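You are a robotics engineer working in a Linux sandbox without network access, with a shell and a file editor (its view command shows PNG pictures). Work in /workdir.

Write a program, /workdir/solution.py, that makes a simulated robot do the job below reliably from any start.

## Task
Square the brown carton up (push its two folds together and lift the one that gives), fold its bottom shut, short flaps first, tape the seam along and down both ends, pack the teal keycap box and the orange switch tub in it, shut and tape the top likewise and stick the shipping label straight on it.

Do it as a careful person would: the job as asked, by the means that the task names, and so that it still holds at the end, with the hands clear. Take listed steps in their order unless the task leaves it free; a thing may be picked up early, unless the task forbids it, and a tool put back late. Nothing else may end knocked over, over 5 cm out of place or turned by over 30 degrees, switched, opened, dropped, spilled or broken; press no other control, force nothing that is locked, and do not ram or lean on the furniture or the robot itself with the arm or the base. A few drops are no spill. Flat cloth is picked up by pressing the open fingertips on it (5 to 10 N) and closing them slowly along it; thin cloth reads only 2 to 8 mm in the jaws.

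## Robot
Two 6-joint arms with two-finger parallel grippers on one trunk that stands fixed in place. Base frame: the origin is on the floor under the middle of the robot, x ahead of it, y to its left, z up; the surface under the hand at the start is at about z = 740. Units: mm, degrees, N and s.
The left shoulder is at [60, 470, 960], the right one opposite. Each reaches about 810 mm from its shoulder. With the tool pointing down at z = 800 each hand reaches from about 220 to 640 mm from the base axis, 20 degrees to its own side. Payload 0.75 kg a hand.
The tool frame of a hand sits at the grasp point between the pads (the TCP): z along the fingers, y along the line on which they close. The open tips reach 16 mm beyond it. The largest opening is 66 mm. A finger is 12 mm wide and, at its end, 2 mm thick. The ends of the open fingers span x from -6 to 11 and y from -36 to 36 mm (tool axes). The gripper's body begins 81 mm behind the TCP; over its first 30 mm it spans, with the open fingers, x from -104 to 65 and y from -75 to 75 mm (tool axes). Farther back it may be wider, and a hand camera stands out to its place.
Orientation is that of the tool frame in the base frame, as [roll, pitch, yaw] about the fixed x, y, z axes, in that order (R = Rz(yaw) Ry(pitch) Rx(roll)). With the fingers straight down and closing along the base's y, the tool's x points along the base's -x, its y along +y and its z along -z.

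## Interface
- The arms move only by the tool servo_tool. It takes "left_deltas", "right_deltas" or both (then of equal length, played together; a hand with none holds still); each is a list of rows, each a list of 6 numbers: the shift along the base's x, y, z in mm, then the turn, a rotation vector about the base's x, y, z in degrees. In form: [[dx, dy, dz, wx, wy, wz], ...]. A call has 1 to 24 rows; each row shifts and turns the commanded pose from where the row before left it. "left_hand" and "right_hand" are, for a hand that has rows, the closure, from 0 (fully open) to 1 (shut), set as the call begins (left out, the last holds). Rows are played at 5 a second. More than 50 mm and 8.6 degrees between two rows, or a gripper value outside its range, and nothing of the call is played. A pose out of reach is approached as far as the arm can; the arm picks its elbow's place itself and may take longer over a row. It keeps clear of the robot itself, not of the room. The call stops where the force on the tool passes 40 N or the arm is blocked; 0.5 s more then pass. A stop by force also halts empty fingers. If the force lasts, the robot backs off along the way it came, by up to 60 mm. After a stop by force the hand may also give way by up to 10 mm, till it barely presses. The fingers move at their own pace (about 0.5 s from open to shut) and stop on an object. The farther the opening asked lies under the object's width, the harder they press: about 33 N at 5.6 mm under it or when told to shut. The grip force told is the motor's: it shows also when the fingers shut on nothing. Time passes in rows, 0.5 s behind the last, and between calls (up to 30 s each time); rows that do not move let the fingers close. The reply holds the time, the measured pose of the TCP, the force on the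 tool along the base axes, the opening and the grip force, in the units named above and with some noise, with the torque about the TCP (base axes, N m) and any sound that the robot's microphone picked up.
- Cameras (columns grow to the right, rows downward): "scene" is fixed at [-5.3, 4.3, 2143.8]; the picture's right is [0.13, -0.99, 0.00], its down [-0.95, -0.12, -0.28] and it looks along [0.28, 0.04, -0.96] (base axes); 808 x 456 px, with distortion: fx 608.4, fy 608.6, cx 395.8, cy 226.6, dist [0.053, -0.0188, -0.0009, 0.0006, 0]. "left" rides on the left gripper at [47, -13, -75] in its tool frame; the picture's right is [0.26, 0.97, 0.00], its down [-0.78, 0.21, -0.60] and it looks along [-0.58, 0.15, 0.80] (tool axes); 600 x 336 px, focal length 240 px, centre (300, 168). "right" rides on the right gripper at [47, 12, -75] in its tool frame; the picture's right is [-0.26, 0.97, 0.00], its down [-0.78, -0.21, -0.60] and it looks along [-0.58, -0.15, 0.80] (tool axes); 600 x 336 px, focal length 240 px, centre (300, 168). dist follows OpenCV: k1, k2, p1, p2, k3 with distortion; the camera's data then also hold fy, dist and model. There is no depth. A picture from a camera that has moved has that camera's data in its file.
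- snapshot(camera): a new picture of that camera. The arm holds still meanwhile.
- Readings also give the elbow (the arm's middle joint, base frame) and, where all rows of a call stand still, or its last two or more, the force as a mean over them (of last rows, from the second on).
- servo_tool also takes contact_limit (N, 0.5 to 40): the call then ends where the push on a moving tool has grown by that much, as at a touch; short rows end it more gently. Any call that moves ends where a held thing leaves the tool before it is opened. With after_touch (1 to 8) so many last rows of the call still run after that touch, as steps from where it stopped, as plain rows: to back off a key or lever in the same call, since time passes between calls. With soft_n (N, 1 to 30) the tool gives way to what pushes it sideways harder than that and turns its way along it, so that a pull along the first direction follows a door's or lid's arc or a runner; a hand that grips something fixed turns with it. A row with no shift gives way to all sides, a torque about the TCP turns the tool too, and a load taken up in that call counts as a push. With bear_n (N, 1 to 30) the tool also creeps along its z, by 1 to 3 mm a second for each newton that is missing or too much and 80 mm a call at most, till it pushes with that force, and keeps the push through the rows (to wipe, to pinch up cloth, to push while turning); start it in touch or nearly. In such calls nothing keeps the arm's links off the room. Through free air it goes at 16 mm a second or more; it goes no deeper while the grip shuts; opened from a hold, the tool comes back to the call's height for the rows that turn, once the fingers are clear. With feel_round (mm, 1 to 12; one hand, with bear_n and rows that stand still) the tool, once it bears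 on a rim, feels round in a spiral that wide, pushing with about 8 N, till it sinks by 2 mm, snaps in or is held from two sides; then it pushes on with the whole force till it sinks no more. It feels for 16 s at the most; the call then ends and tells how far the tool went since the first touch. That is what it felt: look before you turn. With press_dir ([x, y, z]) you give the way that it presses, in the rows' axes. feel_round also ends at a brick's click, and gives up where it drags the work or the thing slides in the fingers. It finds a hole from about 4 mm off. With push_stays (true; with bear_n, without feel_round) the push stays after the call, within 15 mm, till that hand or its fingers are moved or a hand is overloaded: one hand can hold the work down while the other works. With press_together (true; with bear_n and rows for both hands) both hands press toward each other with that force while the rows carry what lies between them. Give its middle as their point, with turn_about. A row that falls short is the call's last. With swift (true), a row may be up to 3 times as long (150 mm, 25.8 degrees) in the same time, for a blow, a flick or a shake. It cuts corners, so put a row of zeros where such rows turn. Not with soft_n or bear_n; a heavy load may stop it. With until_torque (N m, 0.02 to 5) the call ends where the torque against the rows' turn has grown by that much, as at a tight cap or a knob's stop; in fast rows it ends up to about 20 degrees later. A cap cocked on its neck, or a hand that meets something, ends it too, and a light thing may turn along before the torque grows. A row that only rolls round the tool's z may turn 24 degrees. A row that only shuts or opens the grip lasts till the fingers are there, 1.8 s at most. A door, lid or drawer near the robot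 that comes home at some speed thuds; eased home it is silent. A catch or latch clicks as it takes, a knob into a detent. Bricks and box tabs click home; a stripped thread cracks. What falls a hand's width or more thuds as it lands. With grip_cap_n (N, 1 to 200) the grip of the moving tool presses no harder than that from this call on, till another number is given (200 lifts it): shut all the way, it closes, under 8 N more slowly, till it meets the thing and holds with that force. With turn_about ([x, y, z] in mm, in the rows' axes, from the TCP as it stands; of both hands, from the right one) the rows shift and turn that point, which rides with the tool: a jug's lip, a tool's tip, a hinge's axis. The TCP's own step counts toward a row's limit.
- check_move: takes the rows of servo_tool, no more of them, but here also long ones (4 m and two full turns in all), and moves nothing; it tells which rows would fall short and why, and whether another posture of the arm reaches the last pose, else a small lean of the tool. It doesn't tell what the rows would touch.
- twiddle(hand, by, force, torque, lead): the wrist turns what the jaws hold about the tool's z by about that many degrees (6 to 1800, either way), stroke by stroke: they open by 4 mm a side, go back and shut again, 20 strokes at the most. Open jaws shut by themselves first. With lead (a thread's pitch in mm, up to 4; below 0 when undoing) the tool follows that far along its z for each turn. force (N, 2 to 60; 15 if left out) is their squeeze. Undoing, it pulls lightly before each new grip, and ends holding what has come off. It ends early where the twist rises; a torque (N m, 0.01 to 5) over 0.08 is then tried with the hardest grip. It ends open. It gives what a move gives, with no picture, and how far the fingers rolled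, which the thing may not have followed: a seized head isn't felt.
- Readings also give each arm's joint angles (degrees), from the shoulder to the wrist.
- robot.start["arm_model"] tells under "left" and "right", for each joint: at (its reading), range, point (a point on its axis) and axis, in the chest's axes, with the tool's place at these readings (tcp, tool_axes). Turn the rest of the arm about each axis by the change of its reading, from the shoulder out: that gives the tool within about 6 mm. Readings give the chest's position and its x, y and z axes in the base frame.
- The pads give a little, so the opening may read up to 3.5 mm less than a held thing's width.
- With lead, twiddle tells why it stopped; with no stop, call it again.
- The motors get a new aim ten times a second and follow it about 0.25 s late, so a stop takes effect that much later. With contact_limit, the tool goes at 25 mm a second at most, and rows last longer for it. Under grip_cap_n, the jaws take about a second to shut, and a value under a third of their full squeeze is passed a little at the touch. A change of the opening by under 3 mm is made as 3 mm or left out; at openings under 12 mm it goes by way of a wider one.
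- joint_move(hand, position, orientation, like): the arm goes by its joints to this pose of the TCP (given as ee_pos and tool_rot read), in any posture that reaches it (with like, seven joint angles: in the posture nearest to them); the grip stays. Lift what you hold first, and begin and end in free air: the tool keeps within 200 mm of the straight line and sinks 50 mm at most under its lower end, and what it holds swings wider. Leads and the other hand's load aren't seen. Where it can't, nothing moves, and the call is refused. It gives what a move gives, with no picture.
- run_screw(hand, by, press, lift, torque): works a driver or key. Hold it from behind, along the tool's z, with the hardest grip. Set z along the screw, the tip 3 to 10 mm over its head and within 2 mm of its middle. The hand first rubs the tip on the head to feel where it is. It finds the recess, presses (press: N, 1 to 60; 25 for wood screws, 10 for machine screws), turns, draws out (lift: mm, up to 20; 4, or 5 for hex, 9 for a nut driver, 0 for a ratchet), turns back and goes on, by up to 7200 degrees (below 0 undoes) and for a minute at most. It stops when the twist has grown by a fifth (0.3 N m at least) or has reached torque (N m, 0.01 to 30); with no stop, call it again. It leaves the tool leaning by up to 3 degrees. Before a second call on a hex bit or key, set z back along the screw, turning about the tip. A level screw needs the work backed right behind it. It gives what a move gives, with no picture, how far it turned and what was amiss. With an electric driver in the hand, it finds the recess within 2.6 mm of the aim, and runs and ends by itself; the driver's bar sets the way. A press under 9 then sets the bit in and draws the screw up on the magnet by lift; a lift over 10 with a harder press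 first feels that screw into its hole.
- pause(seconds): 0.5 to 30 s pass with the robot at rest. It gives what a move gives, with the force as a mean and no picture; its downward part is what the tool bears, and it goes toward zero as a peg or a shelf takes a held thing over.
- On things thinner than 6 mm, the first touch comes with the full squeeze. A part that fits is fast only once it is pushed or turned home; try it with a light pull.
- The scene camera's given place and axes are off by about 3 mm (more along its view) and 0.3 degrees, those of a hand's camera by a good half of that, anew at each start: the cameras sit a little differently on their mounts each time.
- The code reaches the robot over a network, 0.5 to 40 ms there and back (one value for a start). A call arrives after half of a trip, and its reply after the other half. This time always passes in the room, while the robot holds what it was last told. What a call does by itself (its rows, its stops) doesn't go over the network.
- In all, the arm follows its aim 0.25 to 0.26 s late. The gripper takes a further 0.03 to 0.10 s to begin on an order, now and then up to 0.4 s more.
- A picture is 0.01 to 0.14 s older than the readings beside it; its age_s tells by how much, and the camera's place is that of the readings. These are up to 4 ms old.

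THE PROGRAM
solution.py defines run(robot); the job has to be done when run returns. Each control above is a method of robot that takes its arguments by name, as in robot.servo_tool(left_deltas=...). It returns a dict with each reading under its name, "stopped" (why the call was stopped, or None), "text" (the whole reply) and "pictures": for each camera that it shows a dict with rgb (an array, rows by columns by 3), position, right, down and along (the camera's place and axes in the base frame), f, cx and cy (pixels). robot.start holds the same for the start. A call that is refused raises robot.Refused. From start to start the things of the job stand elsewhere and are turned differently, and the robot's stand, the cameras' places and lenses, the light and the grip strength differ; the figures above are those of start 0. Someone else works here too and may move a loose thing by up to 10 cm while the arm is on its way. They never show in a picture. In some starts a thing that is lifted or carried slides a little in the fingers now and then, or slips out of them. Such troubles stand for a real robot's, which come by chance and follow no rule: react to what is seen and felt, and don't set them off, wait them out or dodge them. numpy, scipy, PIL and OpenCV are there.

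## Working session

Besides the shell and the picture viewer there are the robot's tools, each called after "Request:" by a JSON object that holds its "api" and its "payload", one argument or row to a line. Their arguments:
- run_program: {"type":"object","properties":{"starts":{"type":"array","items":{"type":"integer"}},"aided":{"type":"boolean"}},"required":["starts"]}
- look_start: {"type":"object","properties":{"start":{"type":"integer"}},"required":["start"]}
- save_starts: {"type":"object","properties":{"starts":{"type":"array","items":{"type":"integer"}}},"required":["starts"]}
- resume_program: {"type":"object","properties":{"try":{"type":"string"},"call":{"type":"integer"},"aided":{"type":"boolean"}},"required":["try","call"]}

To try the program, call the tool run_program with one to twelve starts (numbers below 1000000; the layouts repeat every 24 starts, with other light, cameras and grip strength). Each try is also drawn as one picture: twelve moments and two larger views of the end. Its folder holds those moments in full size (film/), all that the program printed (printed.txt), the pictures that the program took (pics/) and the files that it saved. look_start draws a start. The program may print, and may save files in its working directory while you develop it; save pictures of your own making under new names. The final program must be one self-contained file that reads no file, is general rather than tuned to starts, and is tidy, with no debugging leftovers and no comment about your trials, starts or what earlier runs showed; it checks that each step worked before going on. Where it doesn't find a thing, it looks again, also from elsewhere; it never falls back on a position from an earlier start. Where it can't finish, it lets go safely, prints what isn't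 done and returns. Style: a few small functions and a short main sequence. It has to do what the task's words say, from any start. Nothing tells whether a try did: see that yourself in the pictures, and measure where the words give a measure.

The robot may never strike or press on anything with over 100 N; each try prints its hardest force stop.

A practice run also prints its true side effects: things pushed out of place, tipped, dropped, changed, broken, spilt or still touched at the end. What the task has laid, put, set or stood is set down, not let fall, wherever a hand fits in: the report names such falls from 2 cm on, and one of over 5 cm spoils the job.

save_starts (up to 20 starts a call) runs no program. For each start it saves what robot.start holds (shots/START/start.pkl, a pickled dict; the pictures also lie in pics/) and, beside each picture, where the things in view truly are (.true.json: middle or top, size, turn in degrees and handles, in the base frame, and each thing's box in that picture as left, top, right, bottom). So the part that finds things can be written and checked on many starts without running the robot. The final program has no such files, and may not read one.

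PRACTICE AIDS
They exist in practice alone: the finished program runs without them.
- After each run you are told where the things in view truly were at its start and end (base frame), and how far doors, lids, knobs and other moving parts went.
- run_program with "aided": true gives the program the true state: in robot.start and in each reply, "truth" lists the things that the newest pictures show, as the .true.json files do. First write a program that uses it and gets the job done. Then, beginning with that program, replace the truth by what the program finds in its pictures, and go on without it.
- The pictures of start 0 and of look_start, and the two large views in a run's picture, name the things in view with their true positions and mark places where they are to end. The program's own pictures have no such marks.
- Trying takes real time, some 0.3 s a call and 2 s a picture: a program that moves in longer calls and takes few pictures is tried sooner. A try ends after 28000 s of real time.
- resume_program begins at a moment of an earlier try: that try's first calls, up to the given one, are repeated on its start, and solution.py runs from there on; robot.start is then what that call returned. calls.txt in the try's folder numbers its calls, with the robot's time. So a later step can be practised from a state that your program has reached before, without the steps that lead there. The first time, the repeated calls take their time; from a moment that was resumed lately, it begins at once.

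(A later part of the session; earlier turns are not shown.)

```bash
cd /workdir; cat s2/a_geom.py s2/b_arm.py s2/c_plan.py
```

```text
"""Square a carton up, shut and tape its bottom, pack it, shut and tape its top and label it.

Lengths are in mm, angles in degrees and forces in N. A pose is a 4 x 4 matrix in the base frame; most of the
geometry also takes stacks of them.
"""
import collections
import contextlib
import itertools

import cv2
import numpy as np
from scipy.optimize import least_squares
from scipy.spatial.transform import Rotation

TABLE = 740.0
UP = np.array([0.0, 0.0, 1.0])


class Failed(Exception):
    """A step did not work."""


# ---------------------------------------------------------------- geometry

def vec(*values):
    return np.stack(np.broadcast_arrays(*values), -1).astype(float)


def norm(v):
    return np.linalg.norm(v, axis=-1)


def unit(v):
    return np.asarray(v, float) / np.expand_dims(norm(v), -1)


def sin(degrees):
    return np.sin(np.radians(degrees))


def cos(degrees):
    return np.cos(np.radians(degrees))


def arccos(value):
    return np.degrees(np.arccos(np.clip(value, -1, 1)))


def bearing(x, y):
    return np.degrees(np.arctan2(y, x))


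def wrap(degrees, period=360):
    return (degrees + period / 2) % period - period / 2


def rot_about(axis, angle):
    R, i, j = np.zeros(np.shape(angle) + (3, 3)), (axis + 1) % 3, (axis + 2) % 3
    R[..., axis, axis] = 1
    R[..., i, i] = R[..., j, j] = cos(angle)
    R[..., j, i], R[..., i, j] = sin(angle), -sin(angle)
    return R


def rot_x(angle):
    return rot_about(0, angle)


def rot_y(angle):
    return rot_about(1, angle)


def rot_z(angle):
    return rot_about(2, angle)


def rot(vector):
    return Rotation.from_rotvec(np.array(vector, float), degrees=True).as_matrix()


def pose(position=(0, 0, 0), axes=np.eye(3)):
    T = np.zeros(np.broadcast_shapes(np.shape(position)[:-1], axes.shape[:-2]) + (4, 4))
    T[..., :3, :3], T[..., :3, 3], T[..., 3, 3] = axes, position, 1
    return T


def level(x, y, yaw, z=TABLE):
    return pose(vec(x, y, z), rot_z(yaw))


def origin(T):
    return T[..., :3, 3]


def yaw_of(T):
    return bearing(T[..., 0, 0], T[..., 1, 0])


def inverse(T):
    return np.linalg.inv(T)


def apply(T, points):
    """Points given in the frame T, in the frame that T is given in."""
    stacked = T.ndim > 2 and np.ndim(points) > 1
    return np.asarray(points, float) @ T[..., :3, :3].swapaxes(-1, -2) + (T[..., None, :3, 3] if stacked else origin(T))


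def shifted(T, by):
    return pose(origin(T) + by, T[..., :3, :3])


def raised(T, by):
    return shifted(T, np.multiply.outer(by, UP))


def aim(along, closing):
    """Tool axes with the fingers along one direction and closing near another."""
    z = unit(along)
    x = unit(np.cross(closing, z))
    return np.stack([x, np.cross(z, x), z], -1)


def difference(a, b):
    """The row that leads from pose a to pose b."""
    return np.r_[origin(b) - origin(a), Rotation.from_matrix(b[:3, :3] @ a[:3, :3].T).as_rotvec(degrees=True)]


def stepped(T, row):
    return pose(origin(T) + row[..., :3], rot(row[..., 3:]) @ T[:3, :3])


def combinations(*ranges):
    """Every combination of some values, as one array for each range."""
    return [values.ravel() for values in np.meshgrid(*ranges, indexing="ij")]


# ---------------------------------------------------------------- the arms' kinematics

UPPER_ARM, FOREARM, HAND = vec(59.55, 0, 300), 300.0, 199.8
LOWEST, HIGHEST = vec(-175, -104, 16, -175, -105, -175), vec(175, 70, 178, 175, 126, 175)


def shoulder(side):
    return vec(60, 470 * side, 960)


def chain(side, q):
    """Elbow, wrist and tool pose at the joint angles q."""
    q = np.moveaxis(q, -1, 0)
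    R = rot_z(-side * q[0]) @ rot_y(q[1])
    elbow = shoulder(side) + R @ UPPER_ARM
    R = R @ rot_y(q[2])
    wrist = elbow + FOREARM * R[..., 2]
    R = R @ rot_z(-side * q[3]) @ rot_y(q[4]) @ rot_z(-side * q[5])
    return elbow, wrist, pose(wrist + HAND * R[..., 2], R)


def forward(side, q):
    return chain(side, q)[2]


def joints(side, T, flipped=False):
    """Joint angles for a tool pose, with the wrist bent the usual way or flipped."""
    x, y, z = np.moveaxis(apply(T, (0, 0, -HAND)) - shoulder(side), -1, 0)
    upper, reach, lean = norm(UPPER_ARM), norm(vec(x, y, z)), bearing(z, np.hypot(x, y))
    lift = lean - arccos((upper ** 2 + reach ** 2 - FOREARM ** 2) / (2 * upper * reach)) - bearing(*UPPER_ARM[::-2])
    dip = lean + arccos((FOREARM ** 2 + reach ** 2 - upper ** 2) / (2 * FOREARM * reach))
    M = (rot_z(bearing(x, y)) @ rot_y(dip)).swapaxes(-1, -2) @ T[..., :3, :3]
    sign = -1 if flipped else 1
    return vec(-side * bearing(x, y), lift, dip - lift, -side * bearing(sign * M[..., 0, 2], sign * M[..., 1, 2]),
               sign * arccos(M[..., 2, 2]), -side * bearing(-sign * M[..., 2, 0], sign * M[..., 2, 1]))


def room(q):
    """How many degrees the joints are from their ends and from a straight wrist."""
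    return np.minimum(np.minimum(q - LOWEST, HIGHEST - q).min(-1), np.abs(q[..., 4]) - 12)


# ---------------------------------------------------------------- moving the soft arms

SAG = vec(.8, .16, .165, .6, .3, 3.2)  # degrees that a joint yields per N m
PLAY = vec(.25, .08, .32, .22, .15, .28)  # degrees that friction holds a joint back
PLAY_BY_LOAD = vec(0, .08, .055, 0, .05, 0)
OPEN = 66


def camera_pose(data):
    u, _, vt = np.linalg.svd(np.stack([data["right"], data["down"], data["along"]], 1))
    return pose(data["position"], u @ vt)


class Arm:
    """One arm: its readings, its calibration, what it holds and what it was last told."""

    def __init__(self, name, side, reply):
        self.name, self.side = name, side
        self.offsets, self.mount = np.zeros(6), np.eye(4)
        self.trim, self.lean = np.zeros(6), np.zeros(6)
        self.push, self.adrift = np.zeros(3), False
        self.hold()
        self.read(reply)
        self.aim = self.q
        self.command = self.command_for(self.q)
        self.eye = inverse(self.reading) @ camera_pose(reply["pictures"][name])

    def hold(self, spheres=(), weight=0.0, weight_at=(0, 0, 0), push_at=(0, 0, 0)):
        """Note what the hand holds: its shape, its weight and where it pushes with it (tool frame)."""
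        self.held, self.weight, self.weight_at, self.push_at = np.reshape(spheres, (-1, 4)), weight, weight_at, push_at

    def read(self, reply):
        axes = Rotation.from_euler("xyz", reply[self.name + "_tool_rot"], degrees=True).as_matrix()
        self.reading = pose(reply[self.name + "_ee_pos"], axes)
        self.q = joints(self.side, self.reading, reply[self.name + "_joint angles"][5] < 0)
        self.opening = reply[self.name + "_grip_width"]

    @property
    def pose(self):
        return forward(self.side, self.q + self.offsets)

    @property
    def posture(self):
        return self.aim + self.offsets

    @property
    def target(self):
        return forward(self.side, self.posture)

    def joints(self, T):
        return joints(self.side, T, self.aim[4] < 0)

    def torques(self, q):
        """The torques that the arm's weight, its load and its push put on the joints."""
        elbow, wrist, T = chain(self.side, q + np.array([-np.eye(6), np.eye(6)]) / 2)
        lifting = (7.6 * elbow + 8.1 * wrist + 4.4 * origin(T) + self.weight * apply(T, self.weight_at)) @ UP
        before, after = lifting + apply(T, self.push_at) @ self.push
        return (before - after) / 1000 / np.radians(1)

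    def command_for(self, q):
        """The pose to command so that the joints come to read q."""
        self.lean = np.clip(self.lean + (q - self.aim) / 0.3, -1, 1)
        self.aim, torques = q, self.torques(q)
        return forward(self.side, q - SAG * torques + (PLAY + PLAY_BY_LOAD * np.abs(torques)) * self.lean + self.trim)

    def leg(self, T, by_joints, count):
        """Evenly spaced postures on the way to the pose T."""
        if room(self.joints(T)) < min(0, room(self.posture) - 1):
            log(self.joints(T))  # DEV
            raise Failed(f"the {self.name} arm does not reach {origin(T).round()}")
        shares = np.linspace(0, 1, count + 1)[:, None]
        if by_joints:
            return self.posture + (self.joints(T) - self.posture) * shares
        return self.joints(stepped(self.target, difference(self.target, T) * shares))

    def rows_needed(self, T, push, by_joints, step, turn):
        poses = forward(self.side, self.leg(T, by_joints, 6))
        parts = 6 * np.array([difference(a, b) for a, b in zip(poses, poses[1:])])
        return int(max(norm(parts[:, :3]).max() / step, norm(parts[:, 3:]).max() / turn, norm(push - self.push) / 4) + .99)

    def commands(self, T, push, by_joints, count):
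        found = []
        for q, self.push in zip(self.leg(T, by_joints, count)[1:], np.linspace(self.push, push, count + 1)[1:]):
            found.append(self.command_for(q - self.offsets))
        return found


class Rig:
    """Both arms, and what is known of the table. All poses given to it are true poses."""

    def __init__(self, robot):
        self.robot = robot
        self.left, self.right = self.arms = Arm("left", 1, robot.start), Arm("right", -1, robot.start)
        self.scene_mount, self.gains = np.eye(4), {}
        self.edge, self.furniture, self.clutter, self.places, self.carton = None, [], None, {}, None
        self.heard = ""

    def other(self, arm):
        return self.right if arm is self.left else self.left

    def ask(self, control, **arguments):
        try:
            reply = getattr(self.robot, control)(**arguments)
        except self.robot.Refused as refusal:
            raise Failed(f"the robot refused a move: {refusal}")
        for arm in self.arms:
            arm.read(reply)
        self.heard += reply["text"].partition("heard:")[2].partition("\n")[0]
        note(self, reply, arguments)  # DEV
        return reply

    def wait(self, seconds=0.5):
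        self.ask("pause", seconds=seconds)

    def play(self, commands, grips=None, batch=24):
        """Send lists of commanded poses, one pose a row."""
        hands = {arm.name + "_hand": 1 - opening / OPEN for arm, opening in (grips or {}).items()}
        for first in range(0, len(next(iter(commands.values()))), batch):
            rows = {arm: rows_between([arm.command] + poses[first:first + batch]) for arm, poses in commands.items()}
            reply = self.ask("servo_tool", **{arm.name + "_deltas": rows[arm].tolist() for arm in rows}, **hands)
            if reply["stopped"] or "out of reach" in reply["text"]:
                for arm in rows:
                    arm.command, arm.aim, arm.push, arm.adrift = arm.reading, arm.q, np.zeros(3), True
                raise Failed(f"a move fell short ({(reply['stopped'] or 'out of reach').split(';')[0].split(' (the')[0]})")
            for arm in rows:
                for row in rows[arm]:
                    arm.command = stepped(arm.command, row)

    def follow(self, paths, step=25.0, turn=5.0, by_joints=False, **options):
        """Lead the arms through their lists of poses, in straight lines or by their joints.

        A pose may come paired with the force that the tool is to exert there."""
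        commands = {arm: [] for arm in paths}
        before = {arm: (arm.aim, arm.push) for arm in paths}
        try:
            for goals in zip(*paths.values()):
                goals = {arm: goal if isinstance(goal, tuple) else (goal, np.zeros(3)) for arm, goal in zip(paths, goals)}
                count = max(1, *(arm.rows_needed(*goal, by_joints, step, turn) for arm, goal in goals.items()))
                for arm, goal in goals.items():
                    commands[arm] += arm.commands(*goal, by_joints, count)
        except Failed:
            for arm in paths:
                arm.aim, arm.push = before[arm]
            raise
        self.play(commands, **options)

    def move(self, targets, **options):
        self.follow({arm: [goal] for arm, goal in targets.items()}, **options)

    def grip(self, openings):
        self.play({arm: [arm.command] for arm in openings}, openings)

    def settle(self, *arms):
        """In free air, trim the commands until the tools are at their targets."""
        for _ in range(3):
            off = [arm for arm in arms if norm(difference(arm.pose, arm.target) * [1, 1, 1, 1.5, 1.5, 1.5]) > 1.2]
            for arm in off:
                error = np.where(np.abs(arm.aim - arm.q) > 0.08, arm.aim - arm.q, 0)
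                arm.lean, arm.trim = np.where(error, np.sign(error), arm.lean), np.clip(arm.trim + error, -1.2, 1.2)
            if off:
                self.play({arm: [arm.command_for(arm.aim)] for arm in off})

    def jump(self, arm, posture):
        """Have the robot itself go to a nearby posture. This passes a straight wrist, and finds the command again after a stop."""
        aim, command = arm.aim, arm.command_for(posture - arm.offsets)
        arm.aim = aim
        self.ask("joint_move", hand=arm.name, position=origin(command).tolist(), like=np.insert(posture, 2, 0).tolist(),
                 orientation=Rotation.from_matrix(command[:3, :3]).as_euler("xyz", True).tolist())
        arm.aim, arm.command, arm.adrift = posture - arm.offsets, command, False


def rows_between(poses):
    rows = np.array([difference(a, b) for a, b in zip(poses, poses[1:])])
    return np.round(rows / np.maximum(1, np.maximum(norm(rows[:, :3]) / 49.5, norm(rows[:, 3:]) / 8.5))[:, None], 3)


# ---------------------------------------------------------------- keeping clear

TIP = vec(2.5, 0, 16)


def block(T, low, high):
    """An obstacle: the box between two corners in the frame T."""
    return T @ pose(np.add(low, high) / 2), np.abs(np.subtract(high, low)) / 2


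def bar(a, b, radius):
    return block(pose(a, aim(b - a, (0.1, 1, 0.2))), (-radius, -radius, -radius), (radius, radius, norm(b - a) + radius))


def hand_blocks(T, opening=0):
    wide = opening / 2 + 22
    return [block(T, (-20, -wide, -73), (20, wide, 0)), block(T, (-22, -77, -97), (22, 77, -71)),
            block(T, (0, -28, -97), (65, 28, -68)), block(T, (-124, -26, -145), (0, 26, -92)),
            block(T, (-42, -42, -230), (42, 42, -97))]


def arm_blocks(arm):
    elbow, wrist, T = chain(arm.side, arm.q + arm.offsets)
    held = [block(T, sphere[:3] - sphere[3], sphere[:3] + sphere[3]) for sphere in arm.held]
    return [bar(shoulder(arm.side), elbow, 50), bar(elbow, wrist, 40)] + hand_blocks(T, arm.opening) + held


def hand_spheres(arm, opening):
    """Spheres (x, y, z, radius) that cover the hand, but for its fingertips."""
    finger = [(7, 4, -6, 6), (11, 9, -24, 10), (16, 13, -44, 13), (10, 13, -62, 14)]
    spheres = [(i * x, j * (y + opening / 2), z, r) for x, y, z, r in finger for i in (1, -1) for j in (1, -1)]
    spheres += [(x, y, -84, 15) for x in (-9, 9) for y in (-62, -31, 0, 31, 62)]
    spheres += [(30, -13 * arm.side, -85, 10), (51, -13 * arm.side, -82, 14), (-50, 0, -124, 14), (-80, 0, -122, 24),
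                (-102, 0, -112, 24), (-12, 0, -120, 36), (0, 0, -160, 42), (0, 0, -200, 42)]
    return np.array(spheres, float)


def distances(points, blocks):
    """How far each point is from the nearest block."""
    least = np.full(points.shape[:-1], 999.0)
    for T, half in blocks:
        x, y, z = np.moveaxis(np.abs((points - origin(T)) @ T[:3, :3]) - half, -1, 0)
        outside = np.sqrt(np.maximum(x, 0) ** 2 + np.maximum(y, 0) ** 2 + np.maximum(z, 0) ** 2)
        least = np.minimum(least, outside + np.minimum(np.maximum(np.maximum(x, y), z), 0))
    return least


def gaps(arm, q, spheres, blocks, weights=1.0):
    """The least gap that postures leave between the blocks and the forearm or some spheres on the hand."""
    elbow, wrist, T = chain(arm.side, q)
    forearm = distances(np.linspace(wrist, elbow, 6), blocks).min(0) - 35
    return np.minimum(forearm, ((distances(apply(T, spheres[:, :3]), blocks) - spheres[:, 3]) * weights).min(-1))


def surroundings(rig, but=()):
    """The furniture and the things on the table, without the carton."""
    things = [block(T, *box) for name, T in rig.places.items() if name not in but for box in THINGS[name].boxes]
    return rig.furniture + things


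def margins(rig, arm, choices, obstacles=(), opening=0, but=(), flipped=False, held=()):
    """For lists of tool poses, how clear each keeps of the joints' ends and of the obstacles, less some for strain.

    obstacles holds a list of further blocks for each of the first poses of a list."""
    q, spheres = joints(arm.side, choices, flipped), np.r_[hand_spheres(arm, opening), np.reshape(held, (-1, 4))]
    weights = np.ones(len(spheres))
    weights[:16] = 90 / (16 - spheres[:16, 2])  # a small gap will do near the fingertips
    score = np.minimum(3 * room(q).min(-1) - 12, 20)
    reached = (room(q).min(-1) > 1.5) & (np.abs(np.diff(q, axis=-2)) < 120).all((-1, -2))
    for i, near in itertools.zip_longest(range(choices.shape[-3]), obstacles, fillvalue=[]):
        score[reached] = np.minimum(score[reached], gaps(arm, q[reached, i], spheres, surroundings(rig, but) + near, weights))
    return np.where(reached, score - np.abs(np.abs(q[..., 3:]) - vec(0, 60, 0)).max(-2).sum(-1) / 60, -999)


def pick_best(arm, scores):
    plan_note(arm, scores)  # DEV
    if scores.max() < -40:
        raise Failed(f"the {arm.name} hand cannot get to where it is needed")
    return scores.argmax()


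def best_of(rig, arm, choices, *details, cost=0.0):
    """The number of the list of tool poses with the best margin."""
    return pick_best(arm, margins(rig, arm, np.asarray(choices), *details) - cost)


def best_poses(rig, arm, choices, *details, **more):
    return choices[best_of(rig, arm, choices, *details, **more)]


def tip_at(point, axes, tip=TIP):
    return pose(point - axes @ tip, axes)


def leaning(*tilts):
    """Tool axes that lean every way and are rolled every way."""
    tilt, way, spin = combinations(tilts, range(0, 360, 15), range(0, 360, 30))
    return rot_z(way) @ rot_y(180 - tilt) @ rot_z(spin)


def best_axes(rig, arm, poses_for, obstacles, tilts):
    """The best way to lean the shut hand, for the list of poses that poses_for makes of tool axes."""
    axes = leaning(*tilts)
    return axes[best_of(rig, arm, np.stack(poses_for(axes), 1), obstacles)]


def route(rig, arm, goal, opening):
    """Postures on a short and clear way to a posture, and the gap by which that way is worse than its ends."""
    blocks = surroundings(rig) + arm_blocks(rig.other(arm)) + (rig.carton.blocks() if rig.carton else [])
    spheres = np.r_[hand_spheres(arm, opening), arm.held, [(2, -opening / 2, 10, 7), (2, opening / 2, 10, 7)]]
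    start, ends = arm.posture, forward(arm.side, np.array([arm.posture, goal]))
    wanted = min(20, gaps(arm, np.array([start, goal]), spheres, blocks).min() - 1)
    for count, lift, stray in ((1, 0, 0), (30, 120, 0), (60, 220, 12), (150, 280, 30)):
        chance = np.random.default_rng(count)
        lifted = arm.joints(shifted(ends, chance.uniform((-.3, -.3, 0), (.3, .3, 1), (count, 2, 3)) * lift))
        middle = lifted.mean(1) + chance.normal(0, stray, (count, 6)) * vec(1, 1, 1, .5, .5, .5)
        ways = np.stack(np.broadcast_arrays(start, lifted[:, 0], middle, lifted[:, 1], goal), 1)
        q = np.linspace(ways[:, :-1], ways[:, 1:], 9 if lift else 16)
        clear = gaps(arm, q, spheres, blocks)
        worst = np.where(room(q[..., 1:, :]).min((0, 2)) > 0, clear.min((0, 2)) - wanted, -99)
        cost = np.abs(np.diff(ways, axis=1))[..., :5].sum((1, 2)) / 20 + np.maximum(25 - clear, 0).mean((0, 2))
        best = (cost - 20 * np.minimum(worst, 0)).argmin()
        if worst[best] >= 0:
            break
    return ways[best, 1:] if lift else [goal], min(worst[best], 0) + max(wanted - 4, 0)


def travel(rig, goals, opening=None):
    """Bring each arm in turn to its pose, round whatever is in the way, and set the fingers meanwhile."""
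    waiting = list(goals)
    for _ in range(2 * len(goals)):
        arm = waiting.pop(0)
        width = opening[arm] if isinstance(opening, dict) else opening
        way, margin = route(rig, arm, arm.joints(goals[arm]), max(width or 0, arm.opening))
        route_note(arm, way, margin)  # DEV
        if margin < -6 or waiting and gaps(arm, way[-1], hand_spheres(arm, OPEN), arm_blocks(waiting[0])) < 10:
            waiting.append(arm)
            continue
        arm.trim = np.zeros(6)
        rig.follow({arm: list(forward(arm.side, np.array(way)))}, by_joints=True, step=40, turn=7.5,
                   grips=None if width is None else {arm: width})
        if arm.adrift:
            rig.jump(arm, arm.posture)
        if not waiting:
            return
    raise Failed(f"the {waiting[0].name} arm finds no clear way")
```

```bash
cd /workdir; cat s2/f_job.py | head -330
```

```text
# ---------------------------------------------------------------- helpers of the steps

def hand(point, along, closing, tip=TIP):
    return tip_at(vec(*point), aim(along, closing), tip)


def pushing(frame, T, *force):
    """A goal from a pose and a force that are both given in a frame."""
    return frame @ T, frame[:3, :3] @ vec(*force)


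def together(goals):
    """Paths for some arms, from a list of their joint goals."""
    return {arm: [goal[arm] for goal in goals] for arm in goals[0]}


def poses_of(goals):
    return {arm: goal[0] for arm, goal in goals.items()}


def withdraw(rig):
    """Let go of whatever the hands pinch or press, and draw them back. What they carry is lifted."""
    for arm in rig.arms:
        back = UP if len(arm.held) else -arm.pose[:3, 2]
        ways = back, unit(UP + back), UP, unit(shoulder(arm.side) + 400 * UP - origin(arm.pose))
        away = [T for T in (shifted(arm.pose, way * 70) for way in ways) if room(arm.joints(T)) > 0]
        with contextlib.suppress(Failed):
            if arm.opening > 1.5 and not len(arm.held):
                rig.grip({arm: min(arm.opening + 20, OPEN)})
            rig.move({arm: (away + [arm.target])[0]}, step=12)


def persist(rig, step, *arguments, tries=4):
    """Do a step; where it goes wrong, draw back, look at the carton and do it anew."""
    for attempt in range(1, tries + 1):
        try:
            if attempt > 1 and rig.carton and FLAT not in rig.places:
                observe(rig, skew=12)
            return step(rig, *arguments)
        except Failed as trouble:
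            trouble_note(step, trouble)  # DEV
            withdraw(rig)
            if attempt == tries:
                raise
            print(f"{trouble}: trying again")


def site_scores(rig, sites, needs, cost, but=()):
    """For some frames, how well the worst need is met there. A need has choices of poses in that frame."""
    score = -cost
    for arm, choices, details in needs:
        hopeful = score > -60
        best = margins(rig, arm, sites[hopeful, None, None] @ choices, but=but, **details).max(1)
        score[hopeful] = np.minimum(score[hopeful], best - cost[hopeful])
    site_note(rig, sites, score, cost, needs, but)  # DEV
    return score


def better_site(rig, scores_at, here, *ranges, tolerance=5):
    """The best of all sites in some ranges of x, y and yaw; None if the present place is about as good."""
    sites = np.r_[[here], level(*combinations(*ranges))]
    scores = scores_at(rig, sites)
    return sites[scores.argmax()] if scores[0] < scores.max() - tolerance else None


def remoteness(sites, x, y, yaw, per_degree):
    return norm(vec(origin(sites)[:, 0] - x, origin(sites)[:, 1] - y, per_degree * wrap(yaw_of(sites) - yaw))) / 25


def footprint_gaps(rig, frames, half_length, half_width, but=(), height=15):
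    """How far a rectangle keeps from everything but the table's top, at each of some frames."""
    outline = dashed(rectangle(-half_length, half_length, -half_width, half_width, height))[::2, 0]
    return distances(apply(frames, outline), surroundings(rig, but)[1:]).min(-1)


# ---------------------------------------------------------------- carrying the keycap box and the tub

HOVER = 125
WIDTHS = {KEYCAPS: 48, TUB: 51}
GRASPS = {KEYCAPS: [tip_at(vec(x, 0, 15), rot_z(turn) @ rot_y(180 + tilt))
                    for x in (-15, 0, 15) for turn in (0, 180) for tilt in (-20, -10, 0, 10, 20)],
          TUB: [pose((0, 0, 50), rot_z(turn) @ rot_y(180 + tilt)) for turn in range(0, 360, 30) for tilt in (-20, -10, 0, 10)]}
SHAPES = {KEYCAPS: [(x, 0, 16, 26) for x in (-45, -15, 15, 45)], TUB: [(0, 0, 20, 30), (0, 0, 42, 30)]}


def in_tool(grasp, spheres):
    return np.c_[apply(inverse(grasp), np.array(spheres)[:, :3]), np.array(spheres)[:, 3]]


def approach(rig, arm, name, plan):
    """Hover over a thing until it shows where the plan has it. plan makes a list of poses that begins with the grasp."""
    for _ in range(4):
        expected = rig.places[name]
        poses = plan(expected)
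        found = locate(rig, name, views_from(rig, {arm: raised(poses[0], HOVER)}))
        period = {KEYCAPS: 180, TUB: 1e-3}.get(name, 360)
        turn = wrap(yaw_of(found) - yaw_of(expected), period)
        rig.places[name] = found = pose(origin(found), rot_z(yaw_of(expected) + turn))
        if norm(origin(found) - origin(expected)) < 15 and abs(turn) < 10 and norm(origin(arm.pose) - origin(poses[0])) < 140:
            return [found @ inverse(expected) @ poses[0], *poses[1:]]
    raise Failed(f"the {name} does not stay in one place")


def check_grip(arm, name, width):
    if abs(arm.opening - width) > 6:
        arm.hold()
        raise Failed(f"the {name} is not in the fingers")


def hover_over_carton(rig, T):
    """Bring the right hand's load to a pose over the carton and see whether that is still there. Returns how it was moved."""
    start = rig.carton.frame
    for _ in range(3):
        moved = rig.carton.frame @ inverse(start)
        travel(rig, {rig.right: moved @ T})
        found = rig.carton.sought(views_of_carton(rig, [rig.left]))
        if not found or norm(difference(rig.carton.frame, found.frame)) < 8:
            return moved
        rig.carton = found
    raise Failed("the carton does not stay in one place")


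def set_down(rig, arm, name, put, entry, spare):
    rig.settle(arm)
    rig.follow({arm: [raised(put, 45), raised(put, 22)]}, step=15)
    rig.settle(arm)
    check_grip(arm, name, WIDTHS[name])
    rig.move({arm: put}, step=6)
    arm.hold()
    rig.grip({arm: min(WIDTHS[name] + spare, OPEN)})
    rig.follow({arm: [raised(put, 45), shifted(put, entry)]}, step=15)


def carry(rig, arm, name, goals, entry=60 * UP, spare=15):
    """Pick a thing up and set it down at the best of some poses, to which it comes from a given offset."""
    around, grasps = rig.carton.blocks() if rig.carton else [], np.array(GRASPS[name])
    puts = np.array(goals) @ grasps[:, None]
    scores = margins(rig, arm, np.stack([puts, raised(puts, 45), shifted(puts, entry)], 2), [around] * 3, WIDTHS[name] + spare, [name])

    def plan(place):
        picks = np.stack([raised(place @ grasps, up) for up in (0, HOVER)], 1)
        both = np.minimum(margins(rig, arm, picks, [around], OPEN, [name]), scores.max(1))
        best = pick_best(arm, both)
        return picks[best, 0], puts[best, scores[best].argmax()]

    pick, put = approach(rig, arm, name, plan)
    grasp = inverse(rig.places[name]) @ pick
    rig.move({arm: raised(pick, 45)})
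    rig.settle(arm)
    rig.move({arm: pick}, step=10)
    rig.grip({arm: 0})
    check_grip(arm, name, WIDTHS[name])
    arm.hold(in_tool(grasp, SHAPES[name]))
    place = rig.places.pop(name)
    try:
        rig.move({arm: raised(pick, 50)}, step=15)
        if rig.carton:
            put = hover_over_carton(rig, shifted(put, entry)) @ put
        else:
            travel(rig, {arm: shifted(put, entry)})
        set_down(rig, arm, name, put, entry, spare)
        place = put @ inverse(grasp)
    except Failed:
        if len(arm.held):
            withdraw(rig)
            travel(rig, {arm: raised(pick, 60)})
            set_down(rig, arm, name, pick, 60 * UP, spare)
        raise
    finally:
        rig.places[name] = place


def free_spots(rig, name, xs, ys, wish, arms):
    """Poses for a thing near a wished place, on the bare table or on the flat carton, within reach of some arms."""
    spots = level(*combinations(xs, ys, range(0, 180, 30)))
    half = vec(*THINGS[name].boxes[0][1][:2])
    things = [block(T, (-75, -65, -9), (100, 65, 9)) for T in rig.places.values()]
    clutter = rig.clutter[(distances(rig.clutter, things) > 0) & (rig.clutter[:, 1] < ys[-1] + 120)][::3]
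    bare = (np.abs(apply(inverse(spots), clutter)[..., :2]) - half).max(-1).min(-1)
    on_flat = (np.abs(apply(inverse(rig.places.get(FLAT, np.eye(4))), origin(spots))[:, :2]) < (175, 115) - half[0]).all(1)
    gap = np.where(on_flat, np.minimum(footprint_gaps(rig, spots, *half, [name, FLAT]), 55), footprint_gaps(rig, spots, *half, [name]))
    stretch = sum(np.maximum(norm((origin(spots) - shoulder(arm.side))[:, :2]) - 570, 0) for arm in arms)
    best = (np.minimum(np.minimum(bare, 25), gap - 45) - norm(origin(spots)[:, :2] - wish) / 8 - stretch).argmax()
    return [spots[best] @ pose((0, 0, 9 * on_flat[best]), rot_z(turn)) for turn in range(0, 360, 180 if name == KEYCAPS else 45)]


def set_aside(rig, name):
    """Move a thing to the right of where the carton is handled, by way of the left hand if need be."""
    picks = np.stack([raised(rig.places[name] @ np.array(GRASPS[name]), up) for up in (0, HOVER)], 1)
    if margins(rig, rig.right, picks, (), OPEN, [name]).max() < 3:
        spots = free_spots(rig, name, np.arange(rig.edge + 40, 520, 20), range(-140, 100, 20), (380, -20), rig.arms)
        carry(rig, rig.left, name, spots)
        park(rig, rig.left)
    wish = (rig.edge + 130, -330) if name == KEYCAPS else (rig.edge + 260, -330)
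    carry(rig, rig.right, name, free_spots(rig, name, np.arange(rig.edge + 40, 620, 20), range(-440, -230, 20), wish, [rig.right]))


# ---------------------------------------------------------------- squaring the carton up

PAD = vec(2.5, -33, 16)  # the end of one finger of the open hand
FRONT_WALL = pose((-75, 0, 0))  # the middle of the wall that stays on the table, in the flat carton's frame
CLAMP_SPINS = vec(0, 180, -30, 30, 150, 210)


def fold_poses(gap, heights=(3, 6), angle=0):
    """The left hand as a stop at one fold and a right finger at the other, which is lifted by an angle."""
    late, tilt, radius = max(0, angle - 30) / 60, 25 + angle / 4, gap + np.interp(angle, (9, 16, 45, 90), (149, 147, 145, 146))
    return (hand((-107 - gap, 0, heights[0]), (sin(tilt), 0, -cos(tilt)), (-1, 0, 0)),
            hand((105 + radius * cos(angle), 0, radius * sin(angle) + heights[1] * (1 - late)),
                 (-sin(20 - 13 * late), .55 * late, -cos(20 - 13 * late)), (-1, 0, 0), PAD))


def wedge_pose(angle):
    """The left hand as it bends a short bottom flap into the lying carton."""
    way = 5 + angle / 2.8
    return hand((-105 + 52 * sin(angle) - 7 * cos(angle), -45 - 52 * cos(angle) - 7 * sin(angle), 45),
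                (cos(way) * sin(60), sin(way) * sin(60), -cos(60)), (-1, 0, 0))


def clamp_pose(side, gap, spin, lying=False):
    """An open hand against a short wall, in a frame in the middle of the carton, which leans to the right as it lies."""
    tilt = 10 * (lying and side > 0)
    return hand((-side * (105 + gap), 0, 0), (side * cos(tilt), 0, -sin(tilt)), rot_x(spin) @ UP)


def standing_way(wall, skew=10):
    """Frames of the carton's middle from lying to standing."""
    lying = wall @ pose((90 * sin(skew), -10, 92))
    standing = shifted(lying, (10, 0, 39)) @ pose(axes=rot_x(-90))
    return [lying, *(raised(lying, 120) @ pose(axes=rot_x(-15 * k)) for k in range(7)), raised(standing, 15), raised(standing, -2)]


def clamp_choices(side, way):
    stations = (1, 45), (0, 45), (0, 0), (3, 0), (5, 0), (-1, 0), (-1, 40), (-3, 50)
    return np.array([[way[i] @ clamp_pose(side, gap, spin, i == 0) for i, gap in stations] for spin in CLAMP_SPINS])


def squaring_scores(rig, sites):
    needs = [(rig.left, FRONT_WALL @ np.array([[fold_poses(16, (12, 0))[0], wedge_pose(0), wedge_pose(115)]]), {}),
             (rig.right, FRONT_WALL @ np.array([[fold_poses(16, (0, 12))[1], fold_poses(0, angle=90)[1]]]), {"opening": OPEN})]
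    needs += [(arm, clamp_choices(arm.side, standing_way(FRONT_WALL)), {"opening": OPEN}) for arm in rig.arms]
    cramped = np.maximum(12 - np.minimum(footprint_gaps(rig, sites, 181, 120, [FLAT]), origin(sites)[:, 0] - rig.edge - 90), 0)
    return site_scores(rig, sites, needs, cramped + remoteness(sites, 380, 110, -100, 7), [FLAT])


PRESS_POINTS = vec(*combinations((-160, -80, 15, 90, 160), (-95, 0, 95)), 9)  # on the flat carton


def press_pose(arm, points):
    """The shut hand on level things, leaning a little so that it reaches both near and far."""
    x, y, _ = np.moveaxis(points - shoulder(arm.side), -1, 0)
    lean = np.interp(np.hypot(x, y), (250, 600), (8, -12))
    return tip_at(points, rot_z(bearing(x, y)) @ rot_y(lean) @ rot_z(-bearing(x, y)) @ rot_y(180))


def press_pairs(rig, frames, spare=0):
    """For poses of the flat carton: with which pairs of points under the left and right hands it can be turned."""
    points = np.float32(apply(frames, PRESS_POINTS))
    left, right = ((np.abs(norm((points - shoulder(arm.side))[..., :2]) - 440) < 195 - spare) & (points[..., 0] > rig.edge + 8 + spare)
                   for arm in rig.arms)
    return (left[..., :, None] & right[..., None, :] & (points[..., :, None, 1] - points[..., None, :, 1] > 120 + spare)
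            & (norm(PRESS_POINTS[:, None] - PRESS_POINTS) > 230))


def sliding_way(rig, start, goal):
    """Poses through which the flat carton can slide to a goal without touching anything."""
    start, goal = (np.r_[origin(T)[:2], yaw_of(T)] for T in (start, goal))
    start[2] = goal[2] + wrap(start[2] - goal[2])
    states = vec(*np.meshgrid(goal[0] + 15 * np.arange(-6, 20), goal[1] + 15 * np.arange(-14, 26),
                              np.linspace(goal[2], start[2], int(abs(start[2] - goal[2]) / 9) + 2), indexing="ij"))
    frames, moves = level(*np.moveaxis(states, -1, 0)), list(itertools.product((-1, 0, 1), repeat=3))
    clear = np.minimum(footprint_gaps(rig, frames, 181, 120, [FLAT]), states[..., 0] - rig.edge - 50)
    pairs = np.packbits(press_pairs(rig, frames, 12).reshape(*clear.shape, -1), -1)
    tolls = [(1 + np.maximum(20 - clear, 0) ** 2 / 30) * (norm(move) or 1e6)
             + 500 * abs(move[2]) * ~(pairs & np.roll(pairs, np.negative(move), (0, 1, 2))).any(-1) for move in moves]
    rest = np.full(clear.shape, 1e9)
    rest[6, 14, 0] = 0
    for _ in range(70):
        around = np.lib.stride_tricks.sliding_window_view(np.pad(rest, 1, constant_values=1e9), clear.shape)
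        ahead = around.reshape(-1, *clear.shape) + tolls
        rest = np.minimum(rest, ahead.min(0))
    cells = [np.unravel_index(norm((states - start) * (1, 1, 100)).argmin(), clear.shape)]
    while rest[cells[-1]] and len(cells) < 70:
        cells.append(tuple(np.add(cells[-1], moves[ahead[(slice(None), *cells[-1])].argmin()])))
    log('slide clearance', min(clear[cell] for cell in cells).round(), len(cells), round(rest[cells[0]]), *[np.int32(states[cell]) for cell in cells[::5]])  # DEV
    return level(*np.array([start] + [states[cell] for cell in cells[1:] or cells]).T)


def slide_flat(rig, way):
    """Slide the flat carton along the first stretch of a way: with two fingertips, or straight with one."""
    lengths = np.cumprod(press_pairs(rig, way), 0).sum(0)
    apart = norm(PRESS_POINTS[:, None] - PRESS_POINTS)
    pair = np.unravel_index((lengths * (apart + 200)).argmax(), lengths.shape)
    straight = np.sum(np.abs(yaw_of(way) - yaw_of(way[0])) < 0.01)
    if max(lengths[pair], straight) < 2:
        raise Failed("the flat carton cannot be turned where it lies")
    if lengths[pair] >= straight:
        points = {arm: apply(way[:lengths[pair]], PRESS_POINTS[i]) for arm, i in zip(rig.arms, pair)}
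    else:
        points = {rig.left: apply(way[:straight], (15, 0, 9))}
    paths = {arm: press_pose(arm, along) for arm, along in points.items()}
    travel(rig, {arm: raised(path[0], 60) for arm, path in paths.items()}, 0)
    rig.move({arm: raised(path[0], 14) for arm, path in paths.items()}, step=15)
    rig.move({arm: (path[0], -8 * UP) for arm, path in paths.items()}, step=7)
    rig.follow({arm: [(b, 3 * unit(origin(b) - origin(a) + 1e-6) - 8 * UP) for a, b in zip(path, path[1:])]
                for arm, path in paths.items()}, step=14, batch=12)
    rig.follow({arm: [(path[-1], -8 * UP), raised(path[-1], 15), raised(path[-1], 70)] for arm, path in paths.items()})
    rig.places[FLAT] = way[len(paths[rig.left]) - 1]


def place_flat(rig):
    """Bring the flat carton to where both hands can square it up."""
    for _ in range(8):
        park(rig, rig.right)
        place = locate(rig, FLAT, views_from(rig, {rig.left: vantage(rig, rig.left, origin(rig.places[FLAT]), 400, (10, 25))}))
        site = better_site(rig, squaring_scores, place, np.arange(rig.edge + 105, 470, 15), range(40, 260, 15), (-92, -100, -108, -116))
        if site is None:
            return place
        slide_flat(rig, sliding_way(rig, place, site))
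    raise Failed("the flat carton does not slide to a free place")


def push_folds(rig):
    """Push the two folds together and lift the one that gives until the walls stand. Returns the lower wall's frame."""
    wall = place_flat(rig) @ FRONT_WALL

    def both(gap, heights, push=0, angle=0, down=0):
        return {arm: pushing(wall, T, arm.side * push, 0, -down) for arm, T in zip(rig.arms, fold_poses(gap, heights, angle))}
```

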